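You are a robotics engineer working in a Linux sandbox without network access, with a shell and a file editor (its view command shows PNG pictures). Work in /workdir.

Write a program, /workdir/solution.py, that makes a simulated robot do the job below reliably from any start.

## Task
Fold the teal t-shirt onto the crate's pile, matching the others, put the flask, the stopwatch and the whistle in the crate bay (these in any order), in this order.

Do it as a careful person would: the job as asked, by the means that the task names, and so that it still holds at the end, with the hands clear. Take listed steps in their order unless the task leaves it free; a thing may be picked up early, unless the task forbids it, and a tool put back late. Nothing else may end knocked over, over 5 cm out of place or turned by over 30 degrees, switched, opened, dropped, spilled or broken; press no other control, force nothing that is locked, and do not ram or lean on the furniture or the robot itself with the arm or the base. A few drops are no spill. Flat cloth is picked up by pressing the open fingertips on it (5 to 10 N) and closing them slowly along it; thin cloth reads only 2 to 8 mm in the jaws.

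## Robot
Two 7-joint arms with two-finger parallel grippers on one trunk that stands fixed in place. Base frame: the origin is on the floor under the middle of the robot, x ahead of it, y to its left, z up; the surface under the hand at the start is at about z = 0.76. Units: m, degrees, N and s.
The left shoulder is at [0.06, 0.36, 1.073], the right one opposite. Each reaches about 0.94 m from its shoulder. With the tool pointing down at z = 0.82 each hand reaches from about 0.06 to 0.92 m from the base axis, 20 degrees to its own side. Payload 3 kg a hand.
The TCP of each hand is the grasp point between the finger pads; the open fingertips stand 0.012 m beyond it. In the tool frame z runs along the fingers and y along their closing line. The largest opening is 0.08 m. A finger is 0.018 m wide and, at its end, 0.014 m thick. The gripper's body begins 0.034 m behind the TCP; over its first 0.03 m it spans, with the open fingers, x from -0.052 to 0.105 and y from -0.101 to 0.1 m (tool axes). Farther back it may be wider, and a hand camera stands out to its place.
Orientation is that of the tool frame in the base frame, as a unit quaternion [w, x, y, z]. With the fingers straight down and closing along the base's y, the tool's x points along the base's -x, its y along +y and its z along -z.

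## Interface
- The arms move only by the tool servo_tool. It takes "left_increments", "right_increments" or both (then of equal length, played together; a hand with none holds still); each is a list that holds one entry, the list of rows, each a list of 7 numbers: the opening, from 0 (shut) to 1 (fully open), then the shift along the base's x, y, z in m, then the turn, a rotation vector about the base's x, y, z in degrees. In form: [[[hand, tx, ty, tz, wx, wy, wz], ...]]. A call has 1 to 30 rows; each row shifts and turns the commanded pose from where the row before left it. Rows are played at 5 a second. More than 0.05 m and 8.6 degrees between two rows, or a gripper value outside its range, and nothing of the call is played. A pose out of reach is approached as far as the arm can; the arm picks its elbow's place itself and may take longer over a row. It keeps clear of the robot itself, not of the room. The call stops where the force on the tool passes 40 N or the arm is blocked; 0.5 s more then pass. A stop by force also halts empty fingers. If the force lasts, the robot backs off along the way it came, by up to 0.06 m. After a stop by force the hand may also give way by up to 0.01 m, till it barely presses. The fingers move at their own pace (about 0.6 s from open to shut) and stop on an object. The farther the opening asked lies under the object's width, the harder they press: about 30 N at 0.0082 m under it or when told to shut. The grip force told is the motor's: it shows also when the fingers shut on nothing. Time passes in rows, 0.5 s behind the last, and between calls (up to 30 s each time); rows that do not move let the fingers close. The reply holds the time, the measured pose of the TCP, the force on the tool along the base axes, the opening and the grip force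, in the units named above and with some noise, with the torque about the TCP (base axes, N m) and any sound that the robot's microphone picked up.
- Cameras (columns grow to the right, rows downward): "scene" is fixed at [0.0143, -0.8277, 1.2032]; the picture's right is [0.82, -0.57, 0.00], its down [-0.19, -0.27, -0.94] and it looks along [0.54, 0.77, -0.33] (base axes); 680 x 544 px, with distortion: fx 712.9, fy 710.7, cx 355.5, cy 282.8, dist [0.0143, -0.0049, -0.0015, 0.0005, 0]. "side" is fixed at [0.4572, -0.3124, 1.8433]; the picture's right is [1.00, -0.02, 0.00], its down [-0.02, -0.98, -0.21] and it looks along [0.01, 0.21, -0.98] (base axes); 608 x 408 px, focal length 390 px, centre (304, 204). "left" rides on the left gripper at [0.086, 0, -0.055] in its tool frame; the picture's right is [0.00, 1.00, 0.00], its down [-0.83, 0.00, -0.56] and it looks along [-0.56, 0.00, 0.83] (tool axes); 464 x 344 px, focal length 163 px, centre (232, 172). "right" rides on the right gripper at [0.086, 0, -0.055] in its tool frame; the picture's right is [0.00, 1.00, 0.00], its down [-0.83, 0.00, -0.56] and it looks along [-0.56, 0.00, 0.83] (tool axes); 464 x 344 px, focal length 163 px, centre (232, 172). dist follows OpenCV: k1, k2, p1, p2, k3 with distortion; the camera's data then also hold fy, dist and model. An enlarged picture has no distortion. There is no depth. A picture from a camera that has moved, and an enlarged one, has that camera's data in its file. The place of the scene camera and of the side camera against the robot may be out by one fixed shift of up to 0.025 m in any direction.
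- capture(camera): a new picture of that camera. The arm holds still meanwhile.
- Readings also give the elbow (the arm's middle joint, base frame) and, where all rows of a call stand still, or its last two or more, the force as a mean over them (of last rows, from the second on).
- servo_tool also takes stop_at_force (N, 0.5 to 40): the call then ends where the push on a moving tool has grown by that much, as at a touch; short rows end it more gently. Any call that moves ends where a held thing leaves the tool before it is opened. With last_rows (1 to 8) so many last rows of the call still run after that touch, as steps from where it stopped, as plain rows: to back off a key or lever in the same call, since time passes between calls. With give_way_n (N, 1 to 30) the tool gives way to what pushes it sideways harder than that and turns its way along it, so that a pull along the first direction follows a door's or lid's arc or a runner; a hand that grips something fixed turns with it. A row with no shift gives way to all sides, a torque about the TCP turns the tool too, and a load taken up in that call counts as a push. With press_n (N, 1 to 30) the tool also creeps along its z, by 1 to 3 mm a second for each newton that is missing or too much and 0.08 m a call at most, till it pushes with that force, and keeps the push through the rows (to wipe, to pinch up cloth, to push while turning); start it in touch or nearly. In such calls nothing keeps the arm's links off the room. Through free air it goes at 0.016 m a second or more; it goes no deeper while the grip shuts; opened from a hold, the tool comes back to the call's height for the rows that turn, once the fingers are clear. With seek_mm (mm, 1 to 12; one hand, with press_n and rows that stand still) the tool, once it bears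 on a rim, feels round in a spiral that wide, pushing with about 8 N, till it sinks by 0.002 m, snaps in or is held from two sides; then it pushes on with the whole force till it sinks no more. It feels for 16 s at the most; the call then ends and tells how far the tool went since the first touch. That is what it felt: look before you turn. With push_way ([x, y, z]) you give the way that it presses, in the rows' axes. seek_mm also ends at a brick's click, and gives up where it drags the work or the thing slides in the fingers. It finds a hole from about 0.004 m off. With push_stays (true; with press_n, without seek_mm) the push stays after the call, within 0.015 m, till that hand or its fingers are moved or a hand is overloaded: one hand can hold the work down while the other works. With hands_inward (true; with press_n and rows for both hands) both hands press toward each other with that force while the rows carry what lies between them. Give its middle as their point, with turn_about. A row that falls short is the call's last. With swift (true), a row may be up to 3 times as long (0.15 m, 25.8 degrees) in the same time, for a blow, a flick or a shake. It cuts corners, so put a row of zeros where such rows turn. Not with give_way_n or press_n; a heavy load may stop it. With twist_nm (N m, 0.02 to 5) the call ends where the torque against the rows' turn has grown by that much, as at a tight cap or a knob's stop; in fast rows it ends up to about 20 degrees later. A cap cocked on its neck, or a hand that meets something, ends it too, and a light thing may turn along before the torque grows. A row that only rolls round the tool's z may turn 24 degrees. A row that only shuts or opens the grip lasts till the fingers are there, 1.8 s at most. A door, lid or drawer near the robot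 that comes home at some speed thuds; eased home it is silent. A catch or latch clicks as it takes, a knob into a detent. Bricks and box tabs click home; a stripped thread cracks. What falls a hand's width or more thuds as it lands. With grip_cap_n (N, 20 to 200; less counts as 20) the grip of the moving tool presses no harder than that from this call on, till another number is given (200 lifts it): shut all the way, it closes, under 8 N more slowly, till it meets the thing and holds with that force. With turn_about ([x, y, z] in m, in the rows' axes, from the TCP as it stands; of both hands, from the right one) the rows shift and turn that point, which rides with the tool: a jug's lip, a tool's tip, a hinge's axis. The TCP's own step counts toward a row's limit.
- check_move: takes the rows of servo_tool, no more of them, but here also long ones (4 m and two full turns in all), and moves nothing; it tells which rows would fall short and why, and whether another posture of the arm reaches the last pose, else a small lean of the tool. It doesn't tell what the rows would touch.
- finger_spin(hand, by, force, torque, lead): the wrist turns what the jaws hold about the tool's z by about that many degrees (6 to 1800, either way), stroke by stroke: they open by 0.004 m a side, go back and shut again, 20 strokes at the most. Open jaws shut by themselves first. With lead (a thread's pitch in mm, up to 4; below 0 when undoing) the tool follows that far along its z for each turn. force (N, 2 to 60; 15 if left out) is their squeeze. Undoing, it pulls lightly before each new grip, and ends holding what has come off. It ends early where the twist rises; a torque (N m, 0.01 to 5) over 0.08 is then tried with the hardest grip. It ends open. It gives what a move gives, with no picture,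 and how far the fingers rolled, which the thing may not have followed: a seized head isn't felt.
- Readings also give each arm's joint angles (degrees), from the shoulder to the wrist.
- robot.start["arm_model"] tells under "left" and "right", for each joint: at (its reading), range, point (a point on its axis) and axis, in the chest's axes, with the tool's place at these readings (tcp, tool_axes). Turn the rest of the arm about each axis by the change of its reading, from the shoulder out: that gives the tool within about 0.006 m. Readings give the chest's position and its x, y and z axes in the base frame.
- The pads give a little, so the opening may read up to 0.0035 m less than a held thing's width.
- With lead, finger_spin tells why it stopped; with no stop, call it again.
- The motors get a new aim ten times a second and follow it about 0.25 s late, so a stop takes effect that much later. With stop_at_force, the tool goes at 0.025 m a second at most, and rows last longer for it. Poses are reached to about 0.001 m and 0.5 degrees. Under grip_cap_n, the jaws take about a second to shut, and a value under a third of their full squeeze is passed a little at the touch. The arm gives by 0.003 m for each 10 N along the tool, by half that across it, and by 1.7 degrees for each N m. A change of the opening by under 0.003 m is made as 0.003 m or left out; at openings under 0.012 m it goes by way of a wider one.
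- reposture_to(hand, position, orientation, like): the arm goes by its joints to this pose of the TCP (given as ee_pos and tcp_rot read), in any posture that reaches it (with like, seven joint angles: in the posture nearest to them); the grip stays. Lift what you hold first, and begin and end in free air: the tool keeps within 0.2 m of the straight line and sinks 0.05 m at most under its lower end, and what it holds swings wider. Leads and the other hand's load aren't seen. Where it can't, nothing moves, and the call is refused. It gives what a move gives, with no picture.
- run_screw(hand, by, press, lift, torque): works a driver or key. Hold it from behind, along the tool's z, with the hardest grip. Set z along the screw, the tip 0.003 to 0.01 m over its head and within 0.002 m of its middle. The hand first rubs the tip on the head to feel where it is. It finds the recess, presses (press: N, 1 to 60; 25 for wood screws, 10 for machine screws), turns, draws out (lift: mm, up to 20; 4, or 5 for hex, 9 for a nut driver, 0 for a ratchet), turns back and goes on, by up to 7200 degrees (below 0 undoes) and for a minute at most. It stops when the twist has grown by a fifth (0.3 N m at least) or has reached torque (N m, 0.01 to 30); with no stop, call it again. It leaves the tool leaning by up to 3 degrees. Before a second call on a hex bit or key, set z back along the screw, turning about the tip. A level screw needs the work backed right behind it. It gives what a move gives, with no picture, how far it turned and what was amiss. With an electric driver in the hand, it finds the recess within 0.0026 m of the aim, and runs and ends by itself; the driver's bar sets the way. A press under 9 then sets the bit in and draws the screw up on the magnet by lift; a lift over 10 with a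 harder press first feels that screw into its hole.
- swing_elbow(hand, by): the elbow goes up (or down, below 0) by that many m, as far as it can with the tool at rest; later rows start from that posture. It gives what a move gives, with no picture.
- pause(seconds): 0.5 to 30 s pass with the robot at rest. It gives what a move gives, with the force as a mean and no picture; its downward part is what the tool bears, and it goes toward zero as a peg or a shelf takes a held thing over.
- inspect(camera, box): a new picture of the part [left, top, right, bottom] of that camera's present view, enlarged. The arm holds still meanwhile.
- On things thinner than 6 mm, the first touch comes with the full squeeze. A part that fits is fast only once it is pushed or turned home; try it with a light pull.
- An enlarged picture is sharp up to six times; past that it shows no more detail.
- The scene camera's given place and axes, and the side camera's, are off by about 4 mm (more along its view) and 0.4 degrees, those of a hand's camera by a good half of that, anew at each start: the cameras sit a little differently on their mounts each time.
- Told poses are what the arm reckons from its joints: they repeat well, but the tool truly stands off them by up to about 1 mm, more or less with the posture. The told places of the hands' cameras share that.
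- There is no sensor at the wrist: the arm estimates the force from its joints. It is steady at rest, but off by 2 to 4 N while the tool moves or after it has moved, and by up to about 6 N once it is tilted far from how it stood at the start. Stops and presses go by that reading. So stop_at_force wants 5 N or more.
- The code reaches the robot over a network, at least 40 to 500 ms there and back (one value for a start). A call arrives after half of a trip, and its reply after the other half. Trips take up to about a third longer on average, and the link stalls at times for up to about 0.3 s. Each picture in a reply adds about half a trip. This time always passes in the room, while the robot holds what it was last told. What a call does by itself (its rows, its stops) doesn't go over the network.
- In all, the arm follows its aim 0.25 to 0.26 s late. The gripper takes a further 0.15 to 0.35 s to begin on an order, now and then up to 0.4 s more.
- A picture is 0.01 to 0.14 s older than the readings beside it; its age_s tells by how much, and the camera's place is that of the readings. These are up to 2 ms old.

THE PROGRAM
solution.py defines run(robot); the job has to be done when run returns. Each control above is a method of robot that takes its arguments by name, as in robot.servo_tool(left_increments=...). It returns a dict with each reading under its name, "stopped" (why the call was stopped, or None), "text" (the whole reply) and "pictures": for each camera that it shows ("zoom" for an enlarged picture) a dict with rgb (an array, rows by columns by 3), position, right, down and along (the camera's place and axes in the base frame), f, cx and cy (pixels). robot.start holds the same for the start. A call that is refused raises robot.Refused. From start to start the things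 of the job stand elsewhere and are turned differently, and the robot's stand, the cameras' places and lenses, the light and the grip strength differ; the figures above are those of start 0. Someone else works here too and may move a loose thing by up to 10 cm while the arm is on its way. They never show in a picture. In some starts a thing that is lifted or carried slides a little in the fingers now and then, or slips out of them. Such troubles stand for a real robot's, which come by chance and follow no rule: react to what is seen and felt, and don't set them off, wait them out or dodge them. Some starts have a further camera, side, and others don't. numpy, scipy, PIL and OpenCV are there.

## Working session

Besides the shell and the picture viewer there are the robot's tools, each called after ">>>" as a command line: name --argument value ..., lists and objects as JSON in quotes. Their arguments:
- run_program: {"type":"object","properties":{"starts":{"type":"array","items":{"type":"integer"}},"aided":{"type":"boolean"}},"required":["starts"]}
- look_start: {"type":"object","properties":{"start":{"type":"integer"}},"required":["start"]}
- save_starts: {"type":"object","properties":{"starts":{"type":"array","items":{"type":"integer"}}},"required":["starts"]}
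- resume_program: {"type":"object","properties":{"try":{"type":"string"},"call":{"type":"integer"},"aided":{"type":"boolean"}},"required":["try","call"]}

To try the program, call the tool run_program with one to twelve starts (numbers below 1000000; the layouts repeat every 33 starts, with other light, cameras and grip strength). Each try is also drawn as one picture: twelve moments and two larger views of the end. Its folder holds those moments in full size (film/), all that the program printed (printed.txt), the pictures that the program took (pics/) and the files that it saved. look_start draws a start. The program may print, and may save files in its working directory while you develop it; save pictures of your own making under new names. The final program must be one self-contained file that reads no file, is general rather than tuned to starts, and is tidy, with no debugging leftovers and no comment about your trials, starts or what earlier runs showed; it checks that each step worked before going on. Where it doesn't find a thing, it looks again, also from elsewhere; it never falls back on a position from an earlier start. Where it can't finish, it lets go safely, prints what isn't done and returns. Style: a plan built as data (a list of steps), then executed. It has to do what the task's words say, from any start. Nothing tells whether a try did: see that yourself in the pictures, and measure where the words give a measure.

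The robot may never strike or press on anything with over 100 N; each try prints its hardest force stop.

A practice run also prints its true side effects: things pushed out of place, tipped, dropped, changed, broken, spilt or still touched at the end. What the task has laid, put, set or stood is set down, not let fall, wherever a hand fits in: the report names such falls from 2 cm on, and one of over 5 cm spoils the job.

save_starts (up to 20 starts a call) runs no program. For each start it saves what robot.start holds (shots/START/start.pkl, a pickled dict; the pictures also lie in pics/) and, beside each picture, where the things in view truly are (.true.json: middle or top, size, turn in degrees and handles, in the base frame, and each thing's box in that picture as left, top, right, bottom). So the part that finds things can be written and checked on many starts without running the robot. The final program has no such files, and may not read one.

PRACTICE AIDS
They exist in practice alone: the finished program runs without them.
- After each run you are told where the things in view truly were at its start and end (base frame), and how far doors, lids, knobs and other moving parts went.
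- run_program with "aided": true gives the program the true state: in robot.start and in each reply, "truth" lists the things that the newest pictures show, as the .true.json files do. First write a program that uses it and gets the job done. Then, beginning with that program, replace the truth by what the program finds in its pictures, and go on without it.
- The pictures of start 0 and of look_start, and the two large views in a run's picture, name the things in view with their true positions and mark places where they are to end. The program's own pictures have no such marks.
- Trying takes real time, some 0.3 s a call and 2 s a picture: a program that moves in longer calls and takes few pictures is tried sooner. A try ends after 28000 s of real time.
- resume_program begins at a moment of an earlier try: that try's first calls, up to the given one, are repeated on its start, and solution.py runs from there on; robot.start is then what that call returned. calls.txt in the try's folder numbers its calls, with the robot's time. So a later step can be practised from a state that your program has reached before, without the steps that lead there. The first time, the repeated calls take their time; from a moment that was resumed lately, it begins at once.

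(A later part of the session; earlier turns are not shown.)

```bash
cd /workdir && ls src dev && wc -l src/* && cat src/f_shirt.py
```

```text
dev:
base0.py
chain.py
dry.py
e1.py
e2.py
e3.py
e5.py
e5a.py
f1.py
g1.py
h1.py
mk.sh
mock.py
mont.py
p1.py
p2.py
places.py
r1.py
reachtab.py
sheet.py
t_crate.py
t_gear.py
t_heap.py
t_heap2.py
t_heap3.py
v_heap.py
vis.py
which.py
wrap.py

src:
a_motion.py
b_vision.py
c_room.py
d_gear.py
e_cloth.py
f_shirt.py
g_pile.py
  185 src/a_motion.py
  237 src/b_vision.py
   94 src/c_room.py
  126 src/d_gear.py
   91 src/e_cloth.py
  164 src/f_shirt.py
   87 src/g_pile.py
  984 total


SHIRT_LENGTH, SHIRT_WIDTH, SLEEVE_LINE = 0.478, 0.344, -0.445


class Shirt(Cloth):
    """Spreads and folds the shirt."""

    line = hem = None

    def nearest_hang(self):
        """How near to the robot the hands can hold the shirt up."""
        return max(0.015, 0.325 - self.edge.origin @ self.edge.x)

    def least_lean(self, hand, xy, yaws):
        """Of these yaws the first with which the hand pinches there nearly upright, else the best; and its lean."""
        def lean(yaw):
            p = self.hold(hand, *xy, 0.775, yaw, level=True)
            return np.hypot(p[4], p[5]) + 3000 * max(-slack(hand, p), 0)
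        yaw = min(yaws, key=lambda y: max(lean(y), 20))
        return yaw, lean(yaw)

    def take_sleeves(self):
        """Pinches the two ends of the shirt that lie farthest apart."""
        shirt = self.see(0.15, -0.55, 0.775)
        left, right = shirt.span()
        across = unit(right - left)
        near, heap = np.array([across[1], -across[0]]), np.linalg.norm(right - left) < 0.3
        if heap:
            left, right = left + 0.019 * (across - near), right + 0.021 * near - 0.046 * across
        else:
            left, right = (np.maximum(shirt.tip((0, s)) - [0, 0.016 * s], [0.016, -np.inf]) for s in (1, -1))
        yaws = (-90, -80, -70, -60, -50)
        pull = next((d for d in np.arange(0, 0.3, 0.02) if self.least_lean('left', left + [0, d], yaws)[1] < (30 if d else 40)), 0.3)
        if pull:
            spots = {'right': (left, 90, across)}
            self.approach(spots, 0.6)
            if self.grab(spots, 0.6, 0.783):
                left = left + [0, pull]
                self.go({'right': self.at('right', z=0.8)}, {'right': self.hold('right', *left, 0.79), 'step': 0.03})
                self.let_go(['right'])
        spots = {'right': (right, 90, -across), 'left': (left, self.least_lean('left', left, yaws)[0], across)}
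        self.travel({'right': self.hold('right', *right, 0.92, grip=0.6), 'left': self.hold('left', 0.12, max(left[1] + 0.2, -0.3), 1.02, grip=0.6)})
        if not self.grab({'right': spots['right']}, 0.6, 0.783):
            return False
        if heap:
            self.go({'right': self.hold('right', *(right + [0, -0.08]), 0.86)})
        return self.grab({'left': spots['left']}, 0.6, 0.783)

    def spread_front_up(self):
        """Hangs the shirt by its sleeves and draws it away over the table; tells whether the hem then lies straight."""
        if self.take_sleeves():
            x = self.nearest_hang()
            path = ((0.07, 1.05, 0.17), (0.0, 1.13, 0.225), (0.0, 1.04, 0.225), (0.04, 0.94, 0.225), (0.17, 0.85, 0.225), (0.315, 0.82, 0.225))
            if not self.carry(*(self.pair(x + ahead, SLEEVE_LINE, z, half) for ahead, z, half in path)):
                self.bring_back()
        self.let_go(HANDS, 0.7)
        shirt = self.see(0.19, SLEEVE_LINE)
        widths = [-np.diff(shirt.sides(shirt.near + x))[0] for x in (0.035, 0.1)]
        return all(abs(w - SHIRT_WIDTH) < 0.022 for w in widths)

    def bring_back(self):
        """After a slip, lays what is still held down on the table."""
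        for hand in filter(self.has_cloth, HANDS):
            self.go({other(hand): self.rest(other(hand))})
            self.go({hand: self.hold(hand, 0.36, SLEEVE_LINE + 0.1 * SIDE[hand], max(self.aim[hand][2], 1.0))},
                    {hand: self.hold(hand, 0.2, SLEEVE_LINE + 0.1 * SIDE[hand], 0.83), 'step': 0.035})

    def folding_place(self):
        """The line on which the shirt is best folded, and how far the hem can be drawn along it."""
        def hem(y):
            corner = max(self.farthest(lambda x: {h: self.hold(h, x, y + (0.04 if h == 'left' else 0.165), 0.775, -30 * SIDE[h], level=True)}) for h in HANDS)
            return min(self.farthest(lambda x: self.pair(x, y, 0.805, 0.156)), corner + 0.035, 0.5)
        y = max((-0.45, -0.42, -0.39, -0.5, -0.55, -0.6), key=lambda y: hem(y) - 0.4 * abs(y + 0.45))
        return y, hem(y)

    def spread_front_down(self):
        """Hangs the shirt by its hem and lays it down away from the robot; tells whether it then lies flat."""
        shirt, spots = self.shirt, {}
        for hand in HANDS:
            y = shirt.sides(shirt.near + 0.035)[HANDS.index(hand)] - SIDE[hand] * 0.017
            spots[hand] = (np.array([max(shirt.ends(y)[0] + 0.009, 0.016), y]), -90 * SIDE[hand], (1, 0))
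        self.approach(spots, 0.5)
        if self.grab(spots):
            half, (y, hem) = np.linalg.norm(spots['left'][0] - spots['right'][0]) / 2, self.folding_place()
            if hem < 0.465:
                path = ((-0.045, 1.25), (-0.015, 0.95), (0.085, 0.85), (hem, 0.805))
            else:
                path = ((0.015, 1.25), (0.025, 1.2), (0.285, 0.97), (hem, 0.795))
            first = self.nearest_hang()
            if not self.carry(*(self.pair(x, y, z, half) for x, z in ((first + 0.1, 1.0), (max(first, 0.055), 1.27), *path))):
                self.bring_back()
            self.let_go(HANDS)
        shirt = self.see(0.24, self.folding_place()[0])
        widths = [-np.diff(shirt.sides(shirt.far - x))[0] for x in (0.045, 0.1, 0.15)]
        return all(abs(w - SHIRT_WIDTH) < 0.022 for w in widths) and shirt.far - shirt.near > 0.3 and len(shirt.printed) < 150

    def spread(self):
        for attempt in range(4):
            if (self.spread_front_up() or attempt % 2) and self.spread_front_down():
                return
        raise Trouble('the shirt does not lie flat')

    def fold_side(self, x, side, crease, allowed):
        """Folds the edge at x over a crease along the shirt, if it lies farther out than allowed."""
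        out = side * (self.shirt.sides(x)[int(side < 0)] - self.line)
        if out > allowed:
            self.fold_over((x, self.line + side * (out - 0.008)), (x, self.line + side * (2 * crease - out + 0.004)))
        return out > allowed

    def look_along(self):
        return self.see(max(self.hem - 0.2, 0.16), self.line)

    def fold_at(self, x, crease, allowed):
        for _ in range(3):
            if not any([self.fold_side(x, side, crease, allowed) for side in (1, -1)]):
                return
            self.look_along()

    def tuck(self, allowed=0.124):
        """Folds in whatever still sticks out at the sides."""
        for _ in range(3):
            xs = np.arange(max(self.shirt.near + 0.015, 0.027), self.shirt.far - 0.015, 0.005)
            out = ndimage.uniform_filter1d(np.array([self.shirt.sides(x) - self.line for x in xs]) * [1, -1], 3, axis=0)
            if not any([self.fold_side(xs[out[:, k].argmax()], side, 0.1, allowed) for k, side in enumerate((1, -1))]):
                return
            self.look_along()

    def fold_sides(self):
        shirt = self.shirt
        self.line = shirt.sides(shirt.far - 0.07).mean()
        self.hem = shirt.ends(self.line)[1]
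        corner = self.farthest(lambda x: {'right': self.hold('right', x, self.line + 0.165, 0.775, 20, level=True, floor=TABLE + 0.004)})
        self.fold_at(np.clip(corner, self.hem - 0.06, self.hem - 0.035), 0.106, 0.135)
        self.fold_at(max(self.hem - SHIRT_LENGTH + 0.14, 0.027), 0.098, 0.135)
        self.tuck()

    def take_pair(self, x_of, y, half, opening=0.5, z=0.783, push=8):
        """Pinches with both hands, each half to its side of y and at the x that x_of gives there; gives their middle."""
        spots = {h: (np.array([x_of(y + SIDE[h] * half), y + SIDE[h] * half]), -90 * SIDE[h], (1, 0)) for h in HANDS}
        self.approach(spots, opening, 12)
        if not self.grab(spots, opening, z, push, 12):
            raise Trouble('the shirt could not be pinched')
        return np.mean([self.edge.local(self.place(h))[0] for h in HANDS])

    def hitch(self):
        """Draws a collar that hangs over the table's edge up onto the table."""
        by = 0.03 + SHIRT_LENGTH - self.hem
        x = self.take_pair(lambda y: 0.035, self.line, 0.085)
        self.carry(*(self.pair(x + ahead, self.line, z, 0.085, 12, step=0.03) for ahead, z in ((0.02, 0.81), (0.6 * by, 0.83), (by, 0.8))))
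        self.let_go(HANDS)
        self.look_along()

    def fold_in_half(self, half=0.075, depth=0.018, opening=0.65):
        """Lays the collar on the hem."""
        for _ in range(2):
            if self.shirt.ends(self.line + half)[0] < 0.004 or self.shirt.ends(self.line - half)[0] < 0.004:
                self.hitch()
        self.take_pair(lambda y: max(self.shirt.ends(y)[0], 0.008) + depth, self.line, half, opening)
        end = min(self.hem - 0.025 - depth, self.farthest(lambda x: self.pair(x, self.line, 0.8, half, 12)))
        path = ((-0.423 + depth, 0.83), (-0.375, 0.89), (-0.28, 0.95), (-0.19, 0.96), (-0.05, 0.875), (0.0, 0.8))
        self.carry(*(self.pair(end + x, self.line, z, half, 12, step=0.033) for x, z in path))
        self.let_go(HANDS)
        self.see(end - 0.09, self.line, 0.778)
```

```bash
cd /workdir && cat src/e_cloth.py && cat src/g_pile.py
```

```text
SIDE = {'left': 1, 'right': -1}


class Cloth(Gear):
    """Handles cloth; places are given in the frame of the table's edge."""

    def __init__(self, robot):
        super().__init__(robot)
        self.shirt = None

    def hold(self, hand, x, y, z, yaw=None, grip=0.0, level=False, inward=0.0, floor=TABLE):
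        """A pose that reaches the place; if not told otherwise the fingers close along x and the camera points outwards."""
        yaw = -90.0 * SIDE[hand] if yaw is None else yaw
        return reach(hand, self.edge.world(x, y), z, self.edge.yaw + yaw, grip, level, floor, -inward * SIDE[hand] * self.edge.y)

    def pair(self, x, y, z, half, inward=0.0, floor=TABLE, **pace):
        """A leg for both hands, each half to its side of the place."""
        return {**{h: self.hold(h, x, y + SIDE[h] * half, z, inward=inward, floor=floor) for h in HANDS}, **pace}

    def farthest(self, leg_at, low=0.13, high=0.6):
        """The largest x for which the hands reach the leg that leg_at makes of it."""
        for _ in range(8):
            x = (low + high) / 2
            leg = leg_at(x)
            low, high = (x, high) if min(slack(h, leg[h]) for h in HANDS if h in leg) >= 0 else (low, x)
        return low

    def see(self, x, y, z=0.768):
        """Takes the shirt's outline from above."""
        for height, aside in ((1.2, 0.0), (1.28, -0.15), (1.28, 0.15)):
            centre = np.array([x, y + aside])
            place = self.edge.world(*centre)
            hand = 'right' if slack('right', pose(place, 1.2, 0.0)) > -0.1 else 'left'
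            self.shirt = find_shirt(self.look(place, hand, height), self.edge, self.bay, centre, z)
            if self.shirt:
                return self.shirt
        raise Trouble('the shirt was not found')

    def grab(self, spots, opening=0.5, z=0.78, push=8, inward=0.0):
        """Pinches cloth; spots gives for each hand the place, the yaw and the way to go farther in after a miss."""
        todo = dict(spots)
        for attempt in range(3):
            low = {h: self.hold(h, *(np.array(xy) + 0.008 * attempt * np.array(deeper)), z, yaw, opening + 0.1 * attempt, True, inward)
                   for h, (xy, yaw, deeper) in todo.items()}
            high = {h: np.array([*p[:2], z + (0.02 if attempt else 0.07), *p[3:]]) for h, p in low.items()}
            self.go({**high, 'rows': 4}, {**low, 'step': 0.035})
            self.pinch(list(todo), push + attempt)
            todo = {h: spot for h, spot in todo.items() if not self.has_cloth(h)}
            if not todo:
                return True
        self.let_go(list(spots))
        return False

    def has_cloth(self, hand):
        return 0.0012 < self.width(hand) < 0.025

    def approach(self, spots, opening, inward=0.0):
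        """Brings empty hands over the places that they are to pinch."""
        wide = 0.06 * (len(spots) - 1)
        self.travel({h: self.hold(h, xy[0], xy[1] + SIDE[h] * wide, 0.96, yaw, opening, inward=inward) for h, (xy, yaw, _) in spots.items()})

    def let_go(self, hands, opening=0.4):
        self.go({**{h: self.at(h, grip=opening) for h in hands}, 'rows': 4}, {h: self.at(h, grip=opening, z=self.aim[h][2] + 0.07) for h in hands})

    def fold_over(self, start, end):
        """With one hand, takes the cloth's edge at start and lays it down at end."""
        start, end = np.array(start), np.array(end)

        def effort(choice):
            hand, yaw = choice
            poses = [self.hold(hand, *start, 0.775, yaw, level=True), self.hold(hand, *end, 0.787, yaw)]
            short = sum(max(-slack(hand, p), 0) for p in poses) + (not wrist_allows(hand, poses[0], poses[0][3]))
            return 3000 * short + np.hypot(*poses[0][4:6]) + 0.3 * abs(wrap(yaw, 180)) + 0.05 * abs(yaw) + 8 * (hand == 'left')
        hand, yaw = min(((h, y) for h in HANDS for y in (0, 20, -20, 40, -40, -180 * SIDE[h])), key=effort)
        spots = {hand: (start, yaw, unit(end - start))}
        self.approach(spots, 0.5)
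        if self.grab(spots):
            apex, foot = 0.4 * np.linalg.norm(end - start), self.aim[hand][2]
            self.go(*({hand: self.hold(hand, *(start + f * (end - start)), foot + f * (0.787 - foot) + k * apex, yaw), 'step': 0.035}
                      for f, k in ((0.15, 0.5), (0.5, 1.0), (0.85, 0.55), (1.0, 0.0))))
            self.let_go([hand])

    def carry(self, *legs):
        """Moves both hands with cloth in them; a leg that falls short does not keep the next ones from being tried."""
        legs = list(legs)
        while legs and self.go(*legs) and all(map(self.has_cloth, HANDS)):
            gaps = [sum(np.linalg.norm(leg[h][:3] - self.place(h)) for h in HANDS) for leg in legs]
            legs = legs[int(np.argmin(gaps)) + 1:]
        return all(map(self.has_cloth, HANDS))


class Job(Shirt):
    """Lays the folded shirt on the pile, drawing the crate within reach for that."""

    home = None

    def crate_shift(self):
        """The least shift of the crate that brings the far edge of its pile within reach of both hands."""
        x, y = self.edge.local(self.bay.origin)

        def lack(dy):
            return x + PILE_AHEAD + 0.12 - self.farthest(lambda far: self.pair(far, y + dy, 1.05, 0.085, 12, 0.82), high=0.7)
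        for dy in np.arange(0, -0.185, -0.02):
            if lack(dy) <= 0:
                return np.array([0.0, dy])
        if lack(-0.18) < 0.03:
            return np.array([-0.015, -0.18])
        return np.array([-np.clip(lack(-0.32) + 0.005, 0.0, x - 0.055), -0.32])

    def push_piece(self, dy):
        """Slides the folded shirt sideways under the open fingertips."""
        x, y = self.shirt.middle + [0.0, -0.07]
        self.travel({'right': self.hold('right', x, y, 0.86, grip=1.0)})
        self.go({'right': self.hold('right', x, y, 0.79, grip=1.0, level=True), 'step': 0.03})
        self.send({'right': [[1, 0, 0, 0, 0, 0, 0]] * 4 + [[1, *(dy / 12 * self.edge.y), 0, 0, 0, 0]] * 12}, press_n=4)
        self.aim['right'][:3] = self.place('right')
        self.go({'right': self.at('right', z=0.88)})
        self.see(x, y + 0.07 + dy, 0.778)

    def slide_crate(self, *stops):
        """Takes the bay's left wall and leads the crate through these frames."""
        def on_wall(frame, z, grip):
            return reach('left', frame.world(-0.015, 0.137), z, frame.yaw - 180, grip, True, lean=10 * frame.x)
        self.travel({'left': on_wall(self.bay, 1.0, 0.4)}, clear=1.0)
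        if not self.go({'left': on_wall(self.bay, 0.803, 0.4), 'step': 0.03}):
            self.go({'left': self.at('left', grip=0.0), 'rows': 3})
            if self.width('left') > 0.002:
                self.go(*({'left': on_wall(frame, 0.803, 0.0), 'step': 0.018} for frame in stops))
                self.bay = Frame(self.place('left'), self.aim['left'][3] + 180).moved(0.015, -0.137)
        self.go({'left': self.at('left', grip=0.4), 'rows': 4}, {'left': self.at('left', grip=0.4, z=1.0)})
        self.find_bay()

    def draw_crate(self):
        dx, dy = self.crate_shift()
        room = self.edge.local(self.bay.origin)[1] + dy - 0.152
        for _ in range(2):
            if self.shirt.left > room:
                self.push_piece(room - self.shirt.left - 0.008)
        if dy:
            self.home = self.bay
            self.slide_crate(self.home.moved(0, dy), self.home.moved(dx, dy))
            self.see(*self.shirt.middle, 0.778)

    def return_crate(self):
        for _ in range(3):
            if not self.home or np.linalg.norm(self.bay.world(0.14, 0) - self.home.world(0.14, 0)) < 0.02:
                return
            self.slide_crate(self.home.moved(0, self.home.local(self.bay.origin)[1]), self.home)
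        raise Trouble('the crate is not back in its place')

    def lay_on_pile(self):
        """Lifts the folded shirt by its fold, and lays it from the pile's far edge to its near edge."""
        left, right = self.shirt.sides(self.shirt.near + 0.03, 0.015)
        half, y = max(0.08, (left - right) / 2 - 0.022), (left + right) / 2
        x = self.take_pair(lambda y: self.shirt.ends(y)[0] + 0.008, y, half, 0.6, 0.785, 9)
        middle, line = self.edge.local(self.bay.world(PILE_AHEAD, 0.004))
        near = middle - 0.108
        far = min(self.farthest(lambda far: self.pair(far, line, 1.055, half, 12, 0.82), high=0.7), near + 0.24)
        path = ((x + 0.02, y, 0.86, 0.03), (x + 0.08, y, 0.97, 0.03), (x + 0.1, y, 1.08, 0.04), (far, line, 1.08, 0.03), (far, line, 1.05, 0.02),
                (far - 0.015, line, 1.015, 0.015), (near + 0.055, line, 0.89, 0.025), (near, line, 0.838, 0.02))
        self.carry(*(self.pair(px, py, z, half, 12, 0.82, step=step) for px, py, z, step in path))
        self.let_go(HANDS)


PLAN = [
    ('find the crate', Job.survey),
    ('spread the shirt front down', Job.spread),
    ('fold in its sides', Job.fold_sides),
    ('fold it in half', Job.fold_in_half),
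    ('draw the crate within reach', Job.draw_crate),
    ('lay the shirt on the pile', Job.lay_on_pile),
    ('put the crate back', Job.return_crate),
    ('put the flask in the bay', Job.stow, 'flask'),
    ('put the stopwatch in the bay', Job.stow, 'stopwatch'),
    ('put the whistle in the bay', Job.stow, 'whistle'),
]
```

```bash
cd /workdir && cat src/a_motion.py && cat src/c_room.py
```

```text
import numpy as np
import cv2
from scipy import ndimage
from scipy.spatial.transform import Rotation

HANDS = ('left', 'right')
SHOULDER = {'left': np.array([0.06, 0.36, 1.073]), 'right': np.array([0.06, -0.36, 1.073])}
YAW_RANGE = {'left': (-200.0, 110.0), 'right': (-110.0, 200.0)}
ARM_FOLDED, ARM_SPAN = 0.24, 0.712
TABLE, BAY_FLOOR, BAY_RIM, LOW_RIM, PILE_TOP = 0.76, 0.768, 0.815, 0.79, 0.809
BOARD, FLASK_HEIGHT, PILE_AHEAD = 0.769, 0.134, 0.196
DOWN = np.diag([-1.0, 1.0, -1.0])
ROW_SHIFT, ROW_TURN = 0.048, 8.0
BODY = np.array([[x, y, -0.036] for x in (-0.036, 0.036) for y in (-0.1, -0.05, 0.0, 0.05, 0.1)]
                + [[0.105, y, -0.034] for y in (-0.025, 0.025)] + [[-0.052, 0.0, -0.04]])


class Trouble(Exception):
    """A step cannot be finished."""


def tool(p):
    """Tool axes of a pose [x, y, z, yaw, lean x, lean y, opening]; the fingers point towards the lean."""
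    lean, turn = (cv2.Rodrigues(np.radians(v))[0] for v in ([p[5], -p[4], 0.0], [0.0, 0.0, p[3]]))
    return lean @ turn @ DOWN


def pose(xy, z, yaw, lean=(0.0, 0.0), grip=0.0):
    return np.array([xy[0], xy[1], z, yaw, lean[0], lean[1], grip], float)


def unit(v):
    v = np.asarray(v, float)
    return v / max(np.linalg.norm(v), 1e-9)


def heading(v):
    return np.degrees(np.arctan2(v[1], v[0]))


def direction(angle):
    return np.array([np.cos(np.radians(angle)), np.sin(np.radians(angle))])


def wrap(angle, period=360.0):
    return (angle + period / 2) % period - period / 2


def other(hand):
    return HANDS[1 - HANDS.index(hand)]


def stretch(hand, p):
    """Distance from the shoulder to the wrist at pose p."""
    along = tool(p)[:, 2]
    out = p[:3] - 0.2069 * along - SHOULDER[hand]
    return np.linalg.norm(out - 0.088 * unit(out - (out @ along) * along))


def slack(hand, p):
    """By how many metres the wrist stays inside the arm's span at pose p."""
    return ARM_SPAN - stretch(hand, p)


def ease(hand, p):
    """Like slack, but also small where the arm has to fold up tightly."""
    return min(slack(hand, p), stretch(hand, p) - ARM_FOLDED)


def body(p):
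    """Points on the outside of the gripper's body and camera."""
    return p[:3] + BODY @ tool(p).T


def bearing(hand, xy):
    return heading(np.asarray(xy[:2]) - SHOULDER[hand][:2])


def wrist_allows(hand, xy, yaw):
    low, high = YAW_RANGE[hand]
    return low <= yaw - bearing(hand, xy) <= high


def reach(hand, xy, z, yaw, grip=0.0, level=False, floor=TABLE, lean=(0.0, 0.0)):
    """The pose at this place that leans least from the given lean; level keeps the closing line level."""
    best, most_room = pose(xy, z, yaw, lean, grip), -np.inf
    cramped = stretch(hand, best) < ARM_FOLDED
    out, along = direction(bearing(hand, xy)) * (-1 if cramped else 1), direction(yaw)
    along = along if along @ out >= 0 or (cramped and level) else -along
    for angle in range(0, 25 if cramped else 67, 2):
        for way in [along] if level else [out, unit(out + along), along]:
            p = pose(xy, z, yaw, np.add(lean, angle * way), grip)
            room = ease(hand, p)
            if room > most_room and (angle == 0 or body(p)[:, 2].min() > floor + 0.007):
                best, most_room = p, room
                if room >= 0:
                    return p
    return best


class Arms:
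    """Moves both arms through waypoints of the form [x, y, z, yaw, lean x, lean y, opening]."""

    def __init__(self, robot):
        self.robot = robot
        self.reading = robot.start
        self.aim = {h: pose(self.place(h), self.place(h)[2], 0.0, grip=1.0) for h in HANDS}

    def place(self, hand):
        return np.array(self.reading[hand + '_ee_pos'], float)

    def axes(self, hand):
        w, x, y, z = self.reading[hand + '_tcp_rot']
        return Rotation.from_quat([x, y, z, w]).as_matrix()

    def width(self, hand):
        return self.reading[hand + '_width']

    def at(self, hand, **change):
        """The hand's present aim, with some of its entries changed."""
        p = self.aim[hand].copy()
        for name, value in change.items():
            p[('x', 'y', 'z', 'yaw', 'lean_x', 'lean_y', 'grip').index(name)] = value
        return p

    def send(self, rows, **options):
        lists = {h + '_increments': [[[float(v) for v in row] for row in r]] for h, r in rows.items()}
        self.reading = self.robot.servo_tool(**lists, **options)
        return self.reading['stopped']

    def follow(self, legs, **options):
        """Each leg is a dict of goal poses by hand, with 'step' (m a row) and 'rows' (at least) if wanted."""
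        hands = [h for h in HANDS if any(h in leg for leg in legs)]
        scale = 3.0 if options.get('swift') else 1.0
        track = {h: [self.aim[h]] for h in hands}
        for leg in legs:
            moves = {h: np.asarray(leg.get(h, track[h][-1]), float) - track[h][-1] for h in hands}
            step = min(leg.get('step', 1.0), ROW_SHIFT * scale)
            count = max(max(np.linalg.norm(m[:3]) / step, np.hypot(abs(m[3]) + 0.3 * np.hypot(m[4], m[5]), np.hypot(m[4], m[5])) / ROW_TURN / scale) for m in moves.values())
            count = max(int(np.ceil(count - 1e-6)), leg.get('rows', 1))
            for h in hands:
                first = track[h][-1]
                track[h] += [first + moves[h] * (i + 1) / count for i in range(count)]
        total = len(track[hands[0]]) - 1
        for begin in range(1, total + 1, 27):
            part = {h: track[h][begin:begin + 27] for h in hands}
            rows = {h: self.rows_through(h, part[h], scale) for h in hands}
            longest = max(len(r) for r in rows.values())
            rows = {h: [[r[0][0], 0, 0, 0, 0, 0, 0]] * (longest - len(r)) + r for h, r in rows.items()}
            stopped = self.send(rows, **options)
            for h in hands:
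                self.aim[h] = part[h][-1].copy()
                if stopped or np.linalg.norm(self.place(h) - self.aim[h][:3]) > 0.02:
                    self.settle_aim(h, part[h])
                    stopped = stopped or 'short of the goal'
            if stopped:
                return stopped
        return None

    def settle_aim(self, hand, poses):
        """After a move that ended early, take the aim from where the hand really is."""
        now, axes = self.place(hand), self.axes(hand)
        near = min(poses, key=lambda p: np.linalg.norm(p[:3] - now) + 0.1 * np.linalg.norm(tool(p) - axes))
        lean = np.degrees(np.arccos(np.clip(-axes[2, 2], -1, 1))) * unit(axes[:2, 2])
        upright = DOWN @ tool(pose(now, 0.0, 0.0, lean)).T @ axes
        yaw = heading(upright[:2, 1]) - 90.0
        self.aim[hand] = pose(now, now[2], near[3] + wrap(yaw - near[3]), lean, near[6])

    def rows_through(self, hand, poses, scale):
        place, axes, rows = self.place(hand), self.axes(hand), []
        for p in poses:
            goal = tool(p)
            shift, turn = p[:3] - place, Rotation.from_matrix(goal @ axes.T).as_rotvec(degrees=True)
            over = max(np.linalg.norm(shift) / 0.0497, np.linalg.norm(turn) / 8.55) / scale
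            parts = max(int(np.ceil(over)), 1)
            rows += [[np.clip(p[6], 0, 1), *(shift / parts), *(turn / parts)]] * parts
            place, axes = p[:3], goal
        return rows

    def pinch(self, hands, push=7):
        """Presses the open fingertips on the cloth and closes them slowly along it."""
        steps = [1, 1, 1, 1, 1, 0.8, 0.6, 0.4, 0.2, 0, 0]
        self.send({h: [[self.aim[h][6] * s, 0, 0, 0, 0, 0, 0] for s in steps] for h in hands}, press_n=push, push_way=[0, 0, -1])
        for h in hands:
            self.aim[h][:3], self.aim[h][6] = self.place(h), 0.0


class Room(Arms):
    """Looks round, and keeps what it has found."""

    def __init__(self, robot):
        super().__init__(robot)
        self.bay = self.edge = None

    def go(self, *legs, **options):
        return self.follow(legs, **options)

    def untwist(self, hand):
        """Brings the elbow back over the line from shoulder to wrist; the hand must be in free air."""
        joints, p = self.reading[hand + '_joint angles'], self.aim[hand]
        if abs(joints[2]) < 18 or p[2] < 0.95:
            return
        side, way = (1 if hand == 'right' else -1), bearing(hand, p)
        like = [side * way, joints[1], 0.0, joints[3], 0.0, joints[5], float(np.clip(side * (way - p[3]), -200, 200))]
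        try:
            self.reading = self.robot.reposture_to(hand=hand, position=list(self.reading[hand + '_ee_pos']), orientation=list(self.reading[hand + '_tcp_rot']), like=[float(a) for a in like])
        except self.robot.Refused:
            pass

    def rest(self, hand):
        return pose([0.40, 0.46 if hand == 'left' else -0.50], 1.15, 0.0, grip=self.aim[hand][6])

    def travel(self, goals, clear=0.97):
        """Takes empty hands to their goals over everything on the table; a hand without a goal makes room."""
        goals = {h: goals[h] if h in goals else self.rest(h) for h in HANDS}
        goals = {h: p for h, p in goals.items() if abs(p - self.aim[h]).max() > 0.002}
        far = [h for h, p in goals.items() if np.linalg.norm(p[:2] - self.aim[h][:2]) > 0.12 or abs(p[3] - self.aim[h][3]) > 30]
        legs = [{h: self.at(h, z=clear) for h in far if self.aim[h][2] < clear - 0.01},
                {h: np.array([*p[:2], max(p[2], clear) if h in far else p[2], *p[3:]]) for h, p in goals.items()},
                {h: goals[h] for h in far if goals[h][2] < clear}]
        stopped = self.go(*filter(None, legs)) if goals else None
        for h in goals:
            self.untwist(h)
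        return stopped

    def best_hand(self, *places):
        """The hand that works most easily at all these places."""
        def comfort(hand):
            return min(0.06, *(ease(hand, pose(xy, 0.88, 0.0)) for xy in places)) - 0.01 * np.linalg.norm(places[-1] - SHOULDER[hand][:2])
        return max(HANDS, key=comfort)

    def picture(self, hand):
        return View(self.robot.capture(camera=hand)['pictures'][hand])

    def close_up(self, hand, view, xy, z, radius):
        """An enlarged picture round a place that the hand's last view shows."""
        corners = view.pixel(xy + radius * direction(np.arange(0, 360, 45)).T, z)
        size = np.array(view.rgb.shape[1::-1])
        low, high = np.clip(corners.min(0), 0, size), np.clip(corners.max(0), 0, size)
        if (high - low).min() < 30:
            return view
        return View(self.robot.inspect(camera=hand, box=[int(v) for v in (*low, *high)])['pictures']['zoom'], view.wood)

    def look(self, xy, hand=None, z=1.2):
        """A view from above of the place xy."""
        hand = hand or self.best_hand(xy)
        yaw = 0.5 * bearing(hand, xy)
        for tilt in (16, 12, 22, 8, 28, 4, 0, -5, -10, -15, -20, -28):
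            p = pose(xy + (0.009 * tilt - 0.077) * direction(yaw), z, yaw, -tilt * direction(yaw), 1.0)
            if ease(hand, p) > 0.01:
                break
        self.travel({hand: p})
        return self.picture(hand)

    def survey(self):
        """Finds the crate and the table's edge."""
        for turn, x in ((0, 0.42), (45, 0.42), (-45, 0.42), (0, 0.55)):
            self.travel({h: pose([x, y], 1.3, turn, grip=1.0) for h, y in zip(HANDS, (0.33, -0.33))})
            leads = [find_crate(self.picture(h), np.array([0.65, y]), 0.66) for h, y in zip(HANDS, (0.33, -0.33))]
            for lead, _ in sorted(filter(None, leads), key=lambda fit: -fit[1]):
                for z in (1.14, 1.22):
                    view = self.look(lead.world(0.03, -0.03), z=z)
                    fit = find_crate(view, lead.world(PILE_AHEAD, 0), 0.3, lead)
                    self.edge = find_table_edge(view, fit[0]) if fit and fit[1] > 0.11 else None
                    if self.edge:
                        self.bay = fit[0]
                        return
        raise Trouble('the crate was not found')

    def find_bay(self):
        """Measures the crate's place anew."""
        for z, x in ((1.14, 0.03), (1.22, 0.1), (1.1, -0.03)):
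            view = self.look(self.bay.world(x, 0), z=z)
            fit = find_crate(view, self.bay.world(PILE_AHEAD, 0), 0.3, self.bay)
            if fit and fit[1] > 0.09:
                if np.linalg.norm(fit[0].origin - self.bay.origin) > 0.006 or abs(wrap(fit[0].yaw - self.bay.yaw)) > 1.5:
                    self.bay = fit[0]
                return
        self.survey()
```

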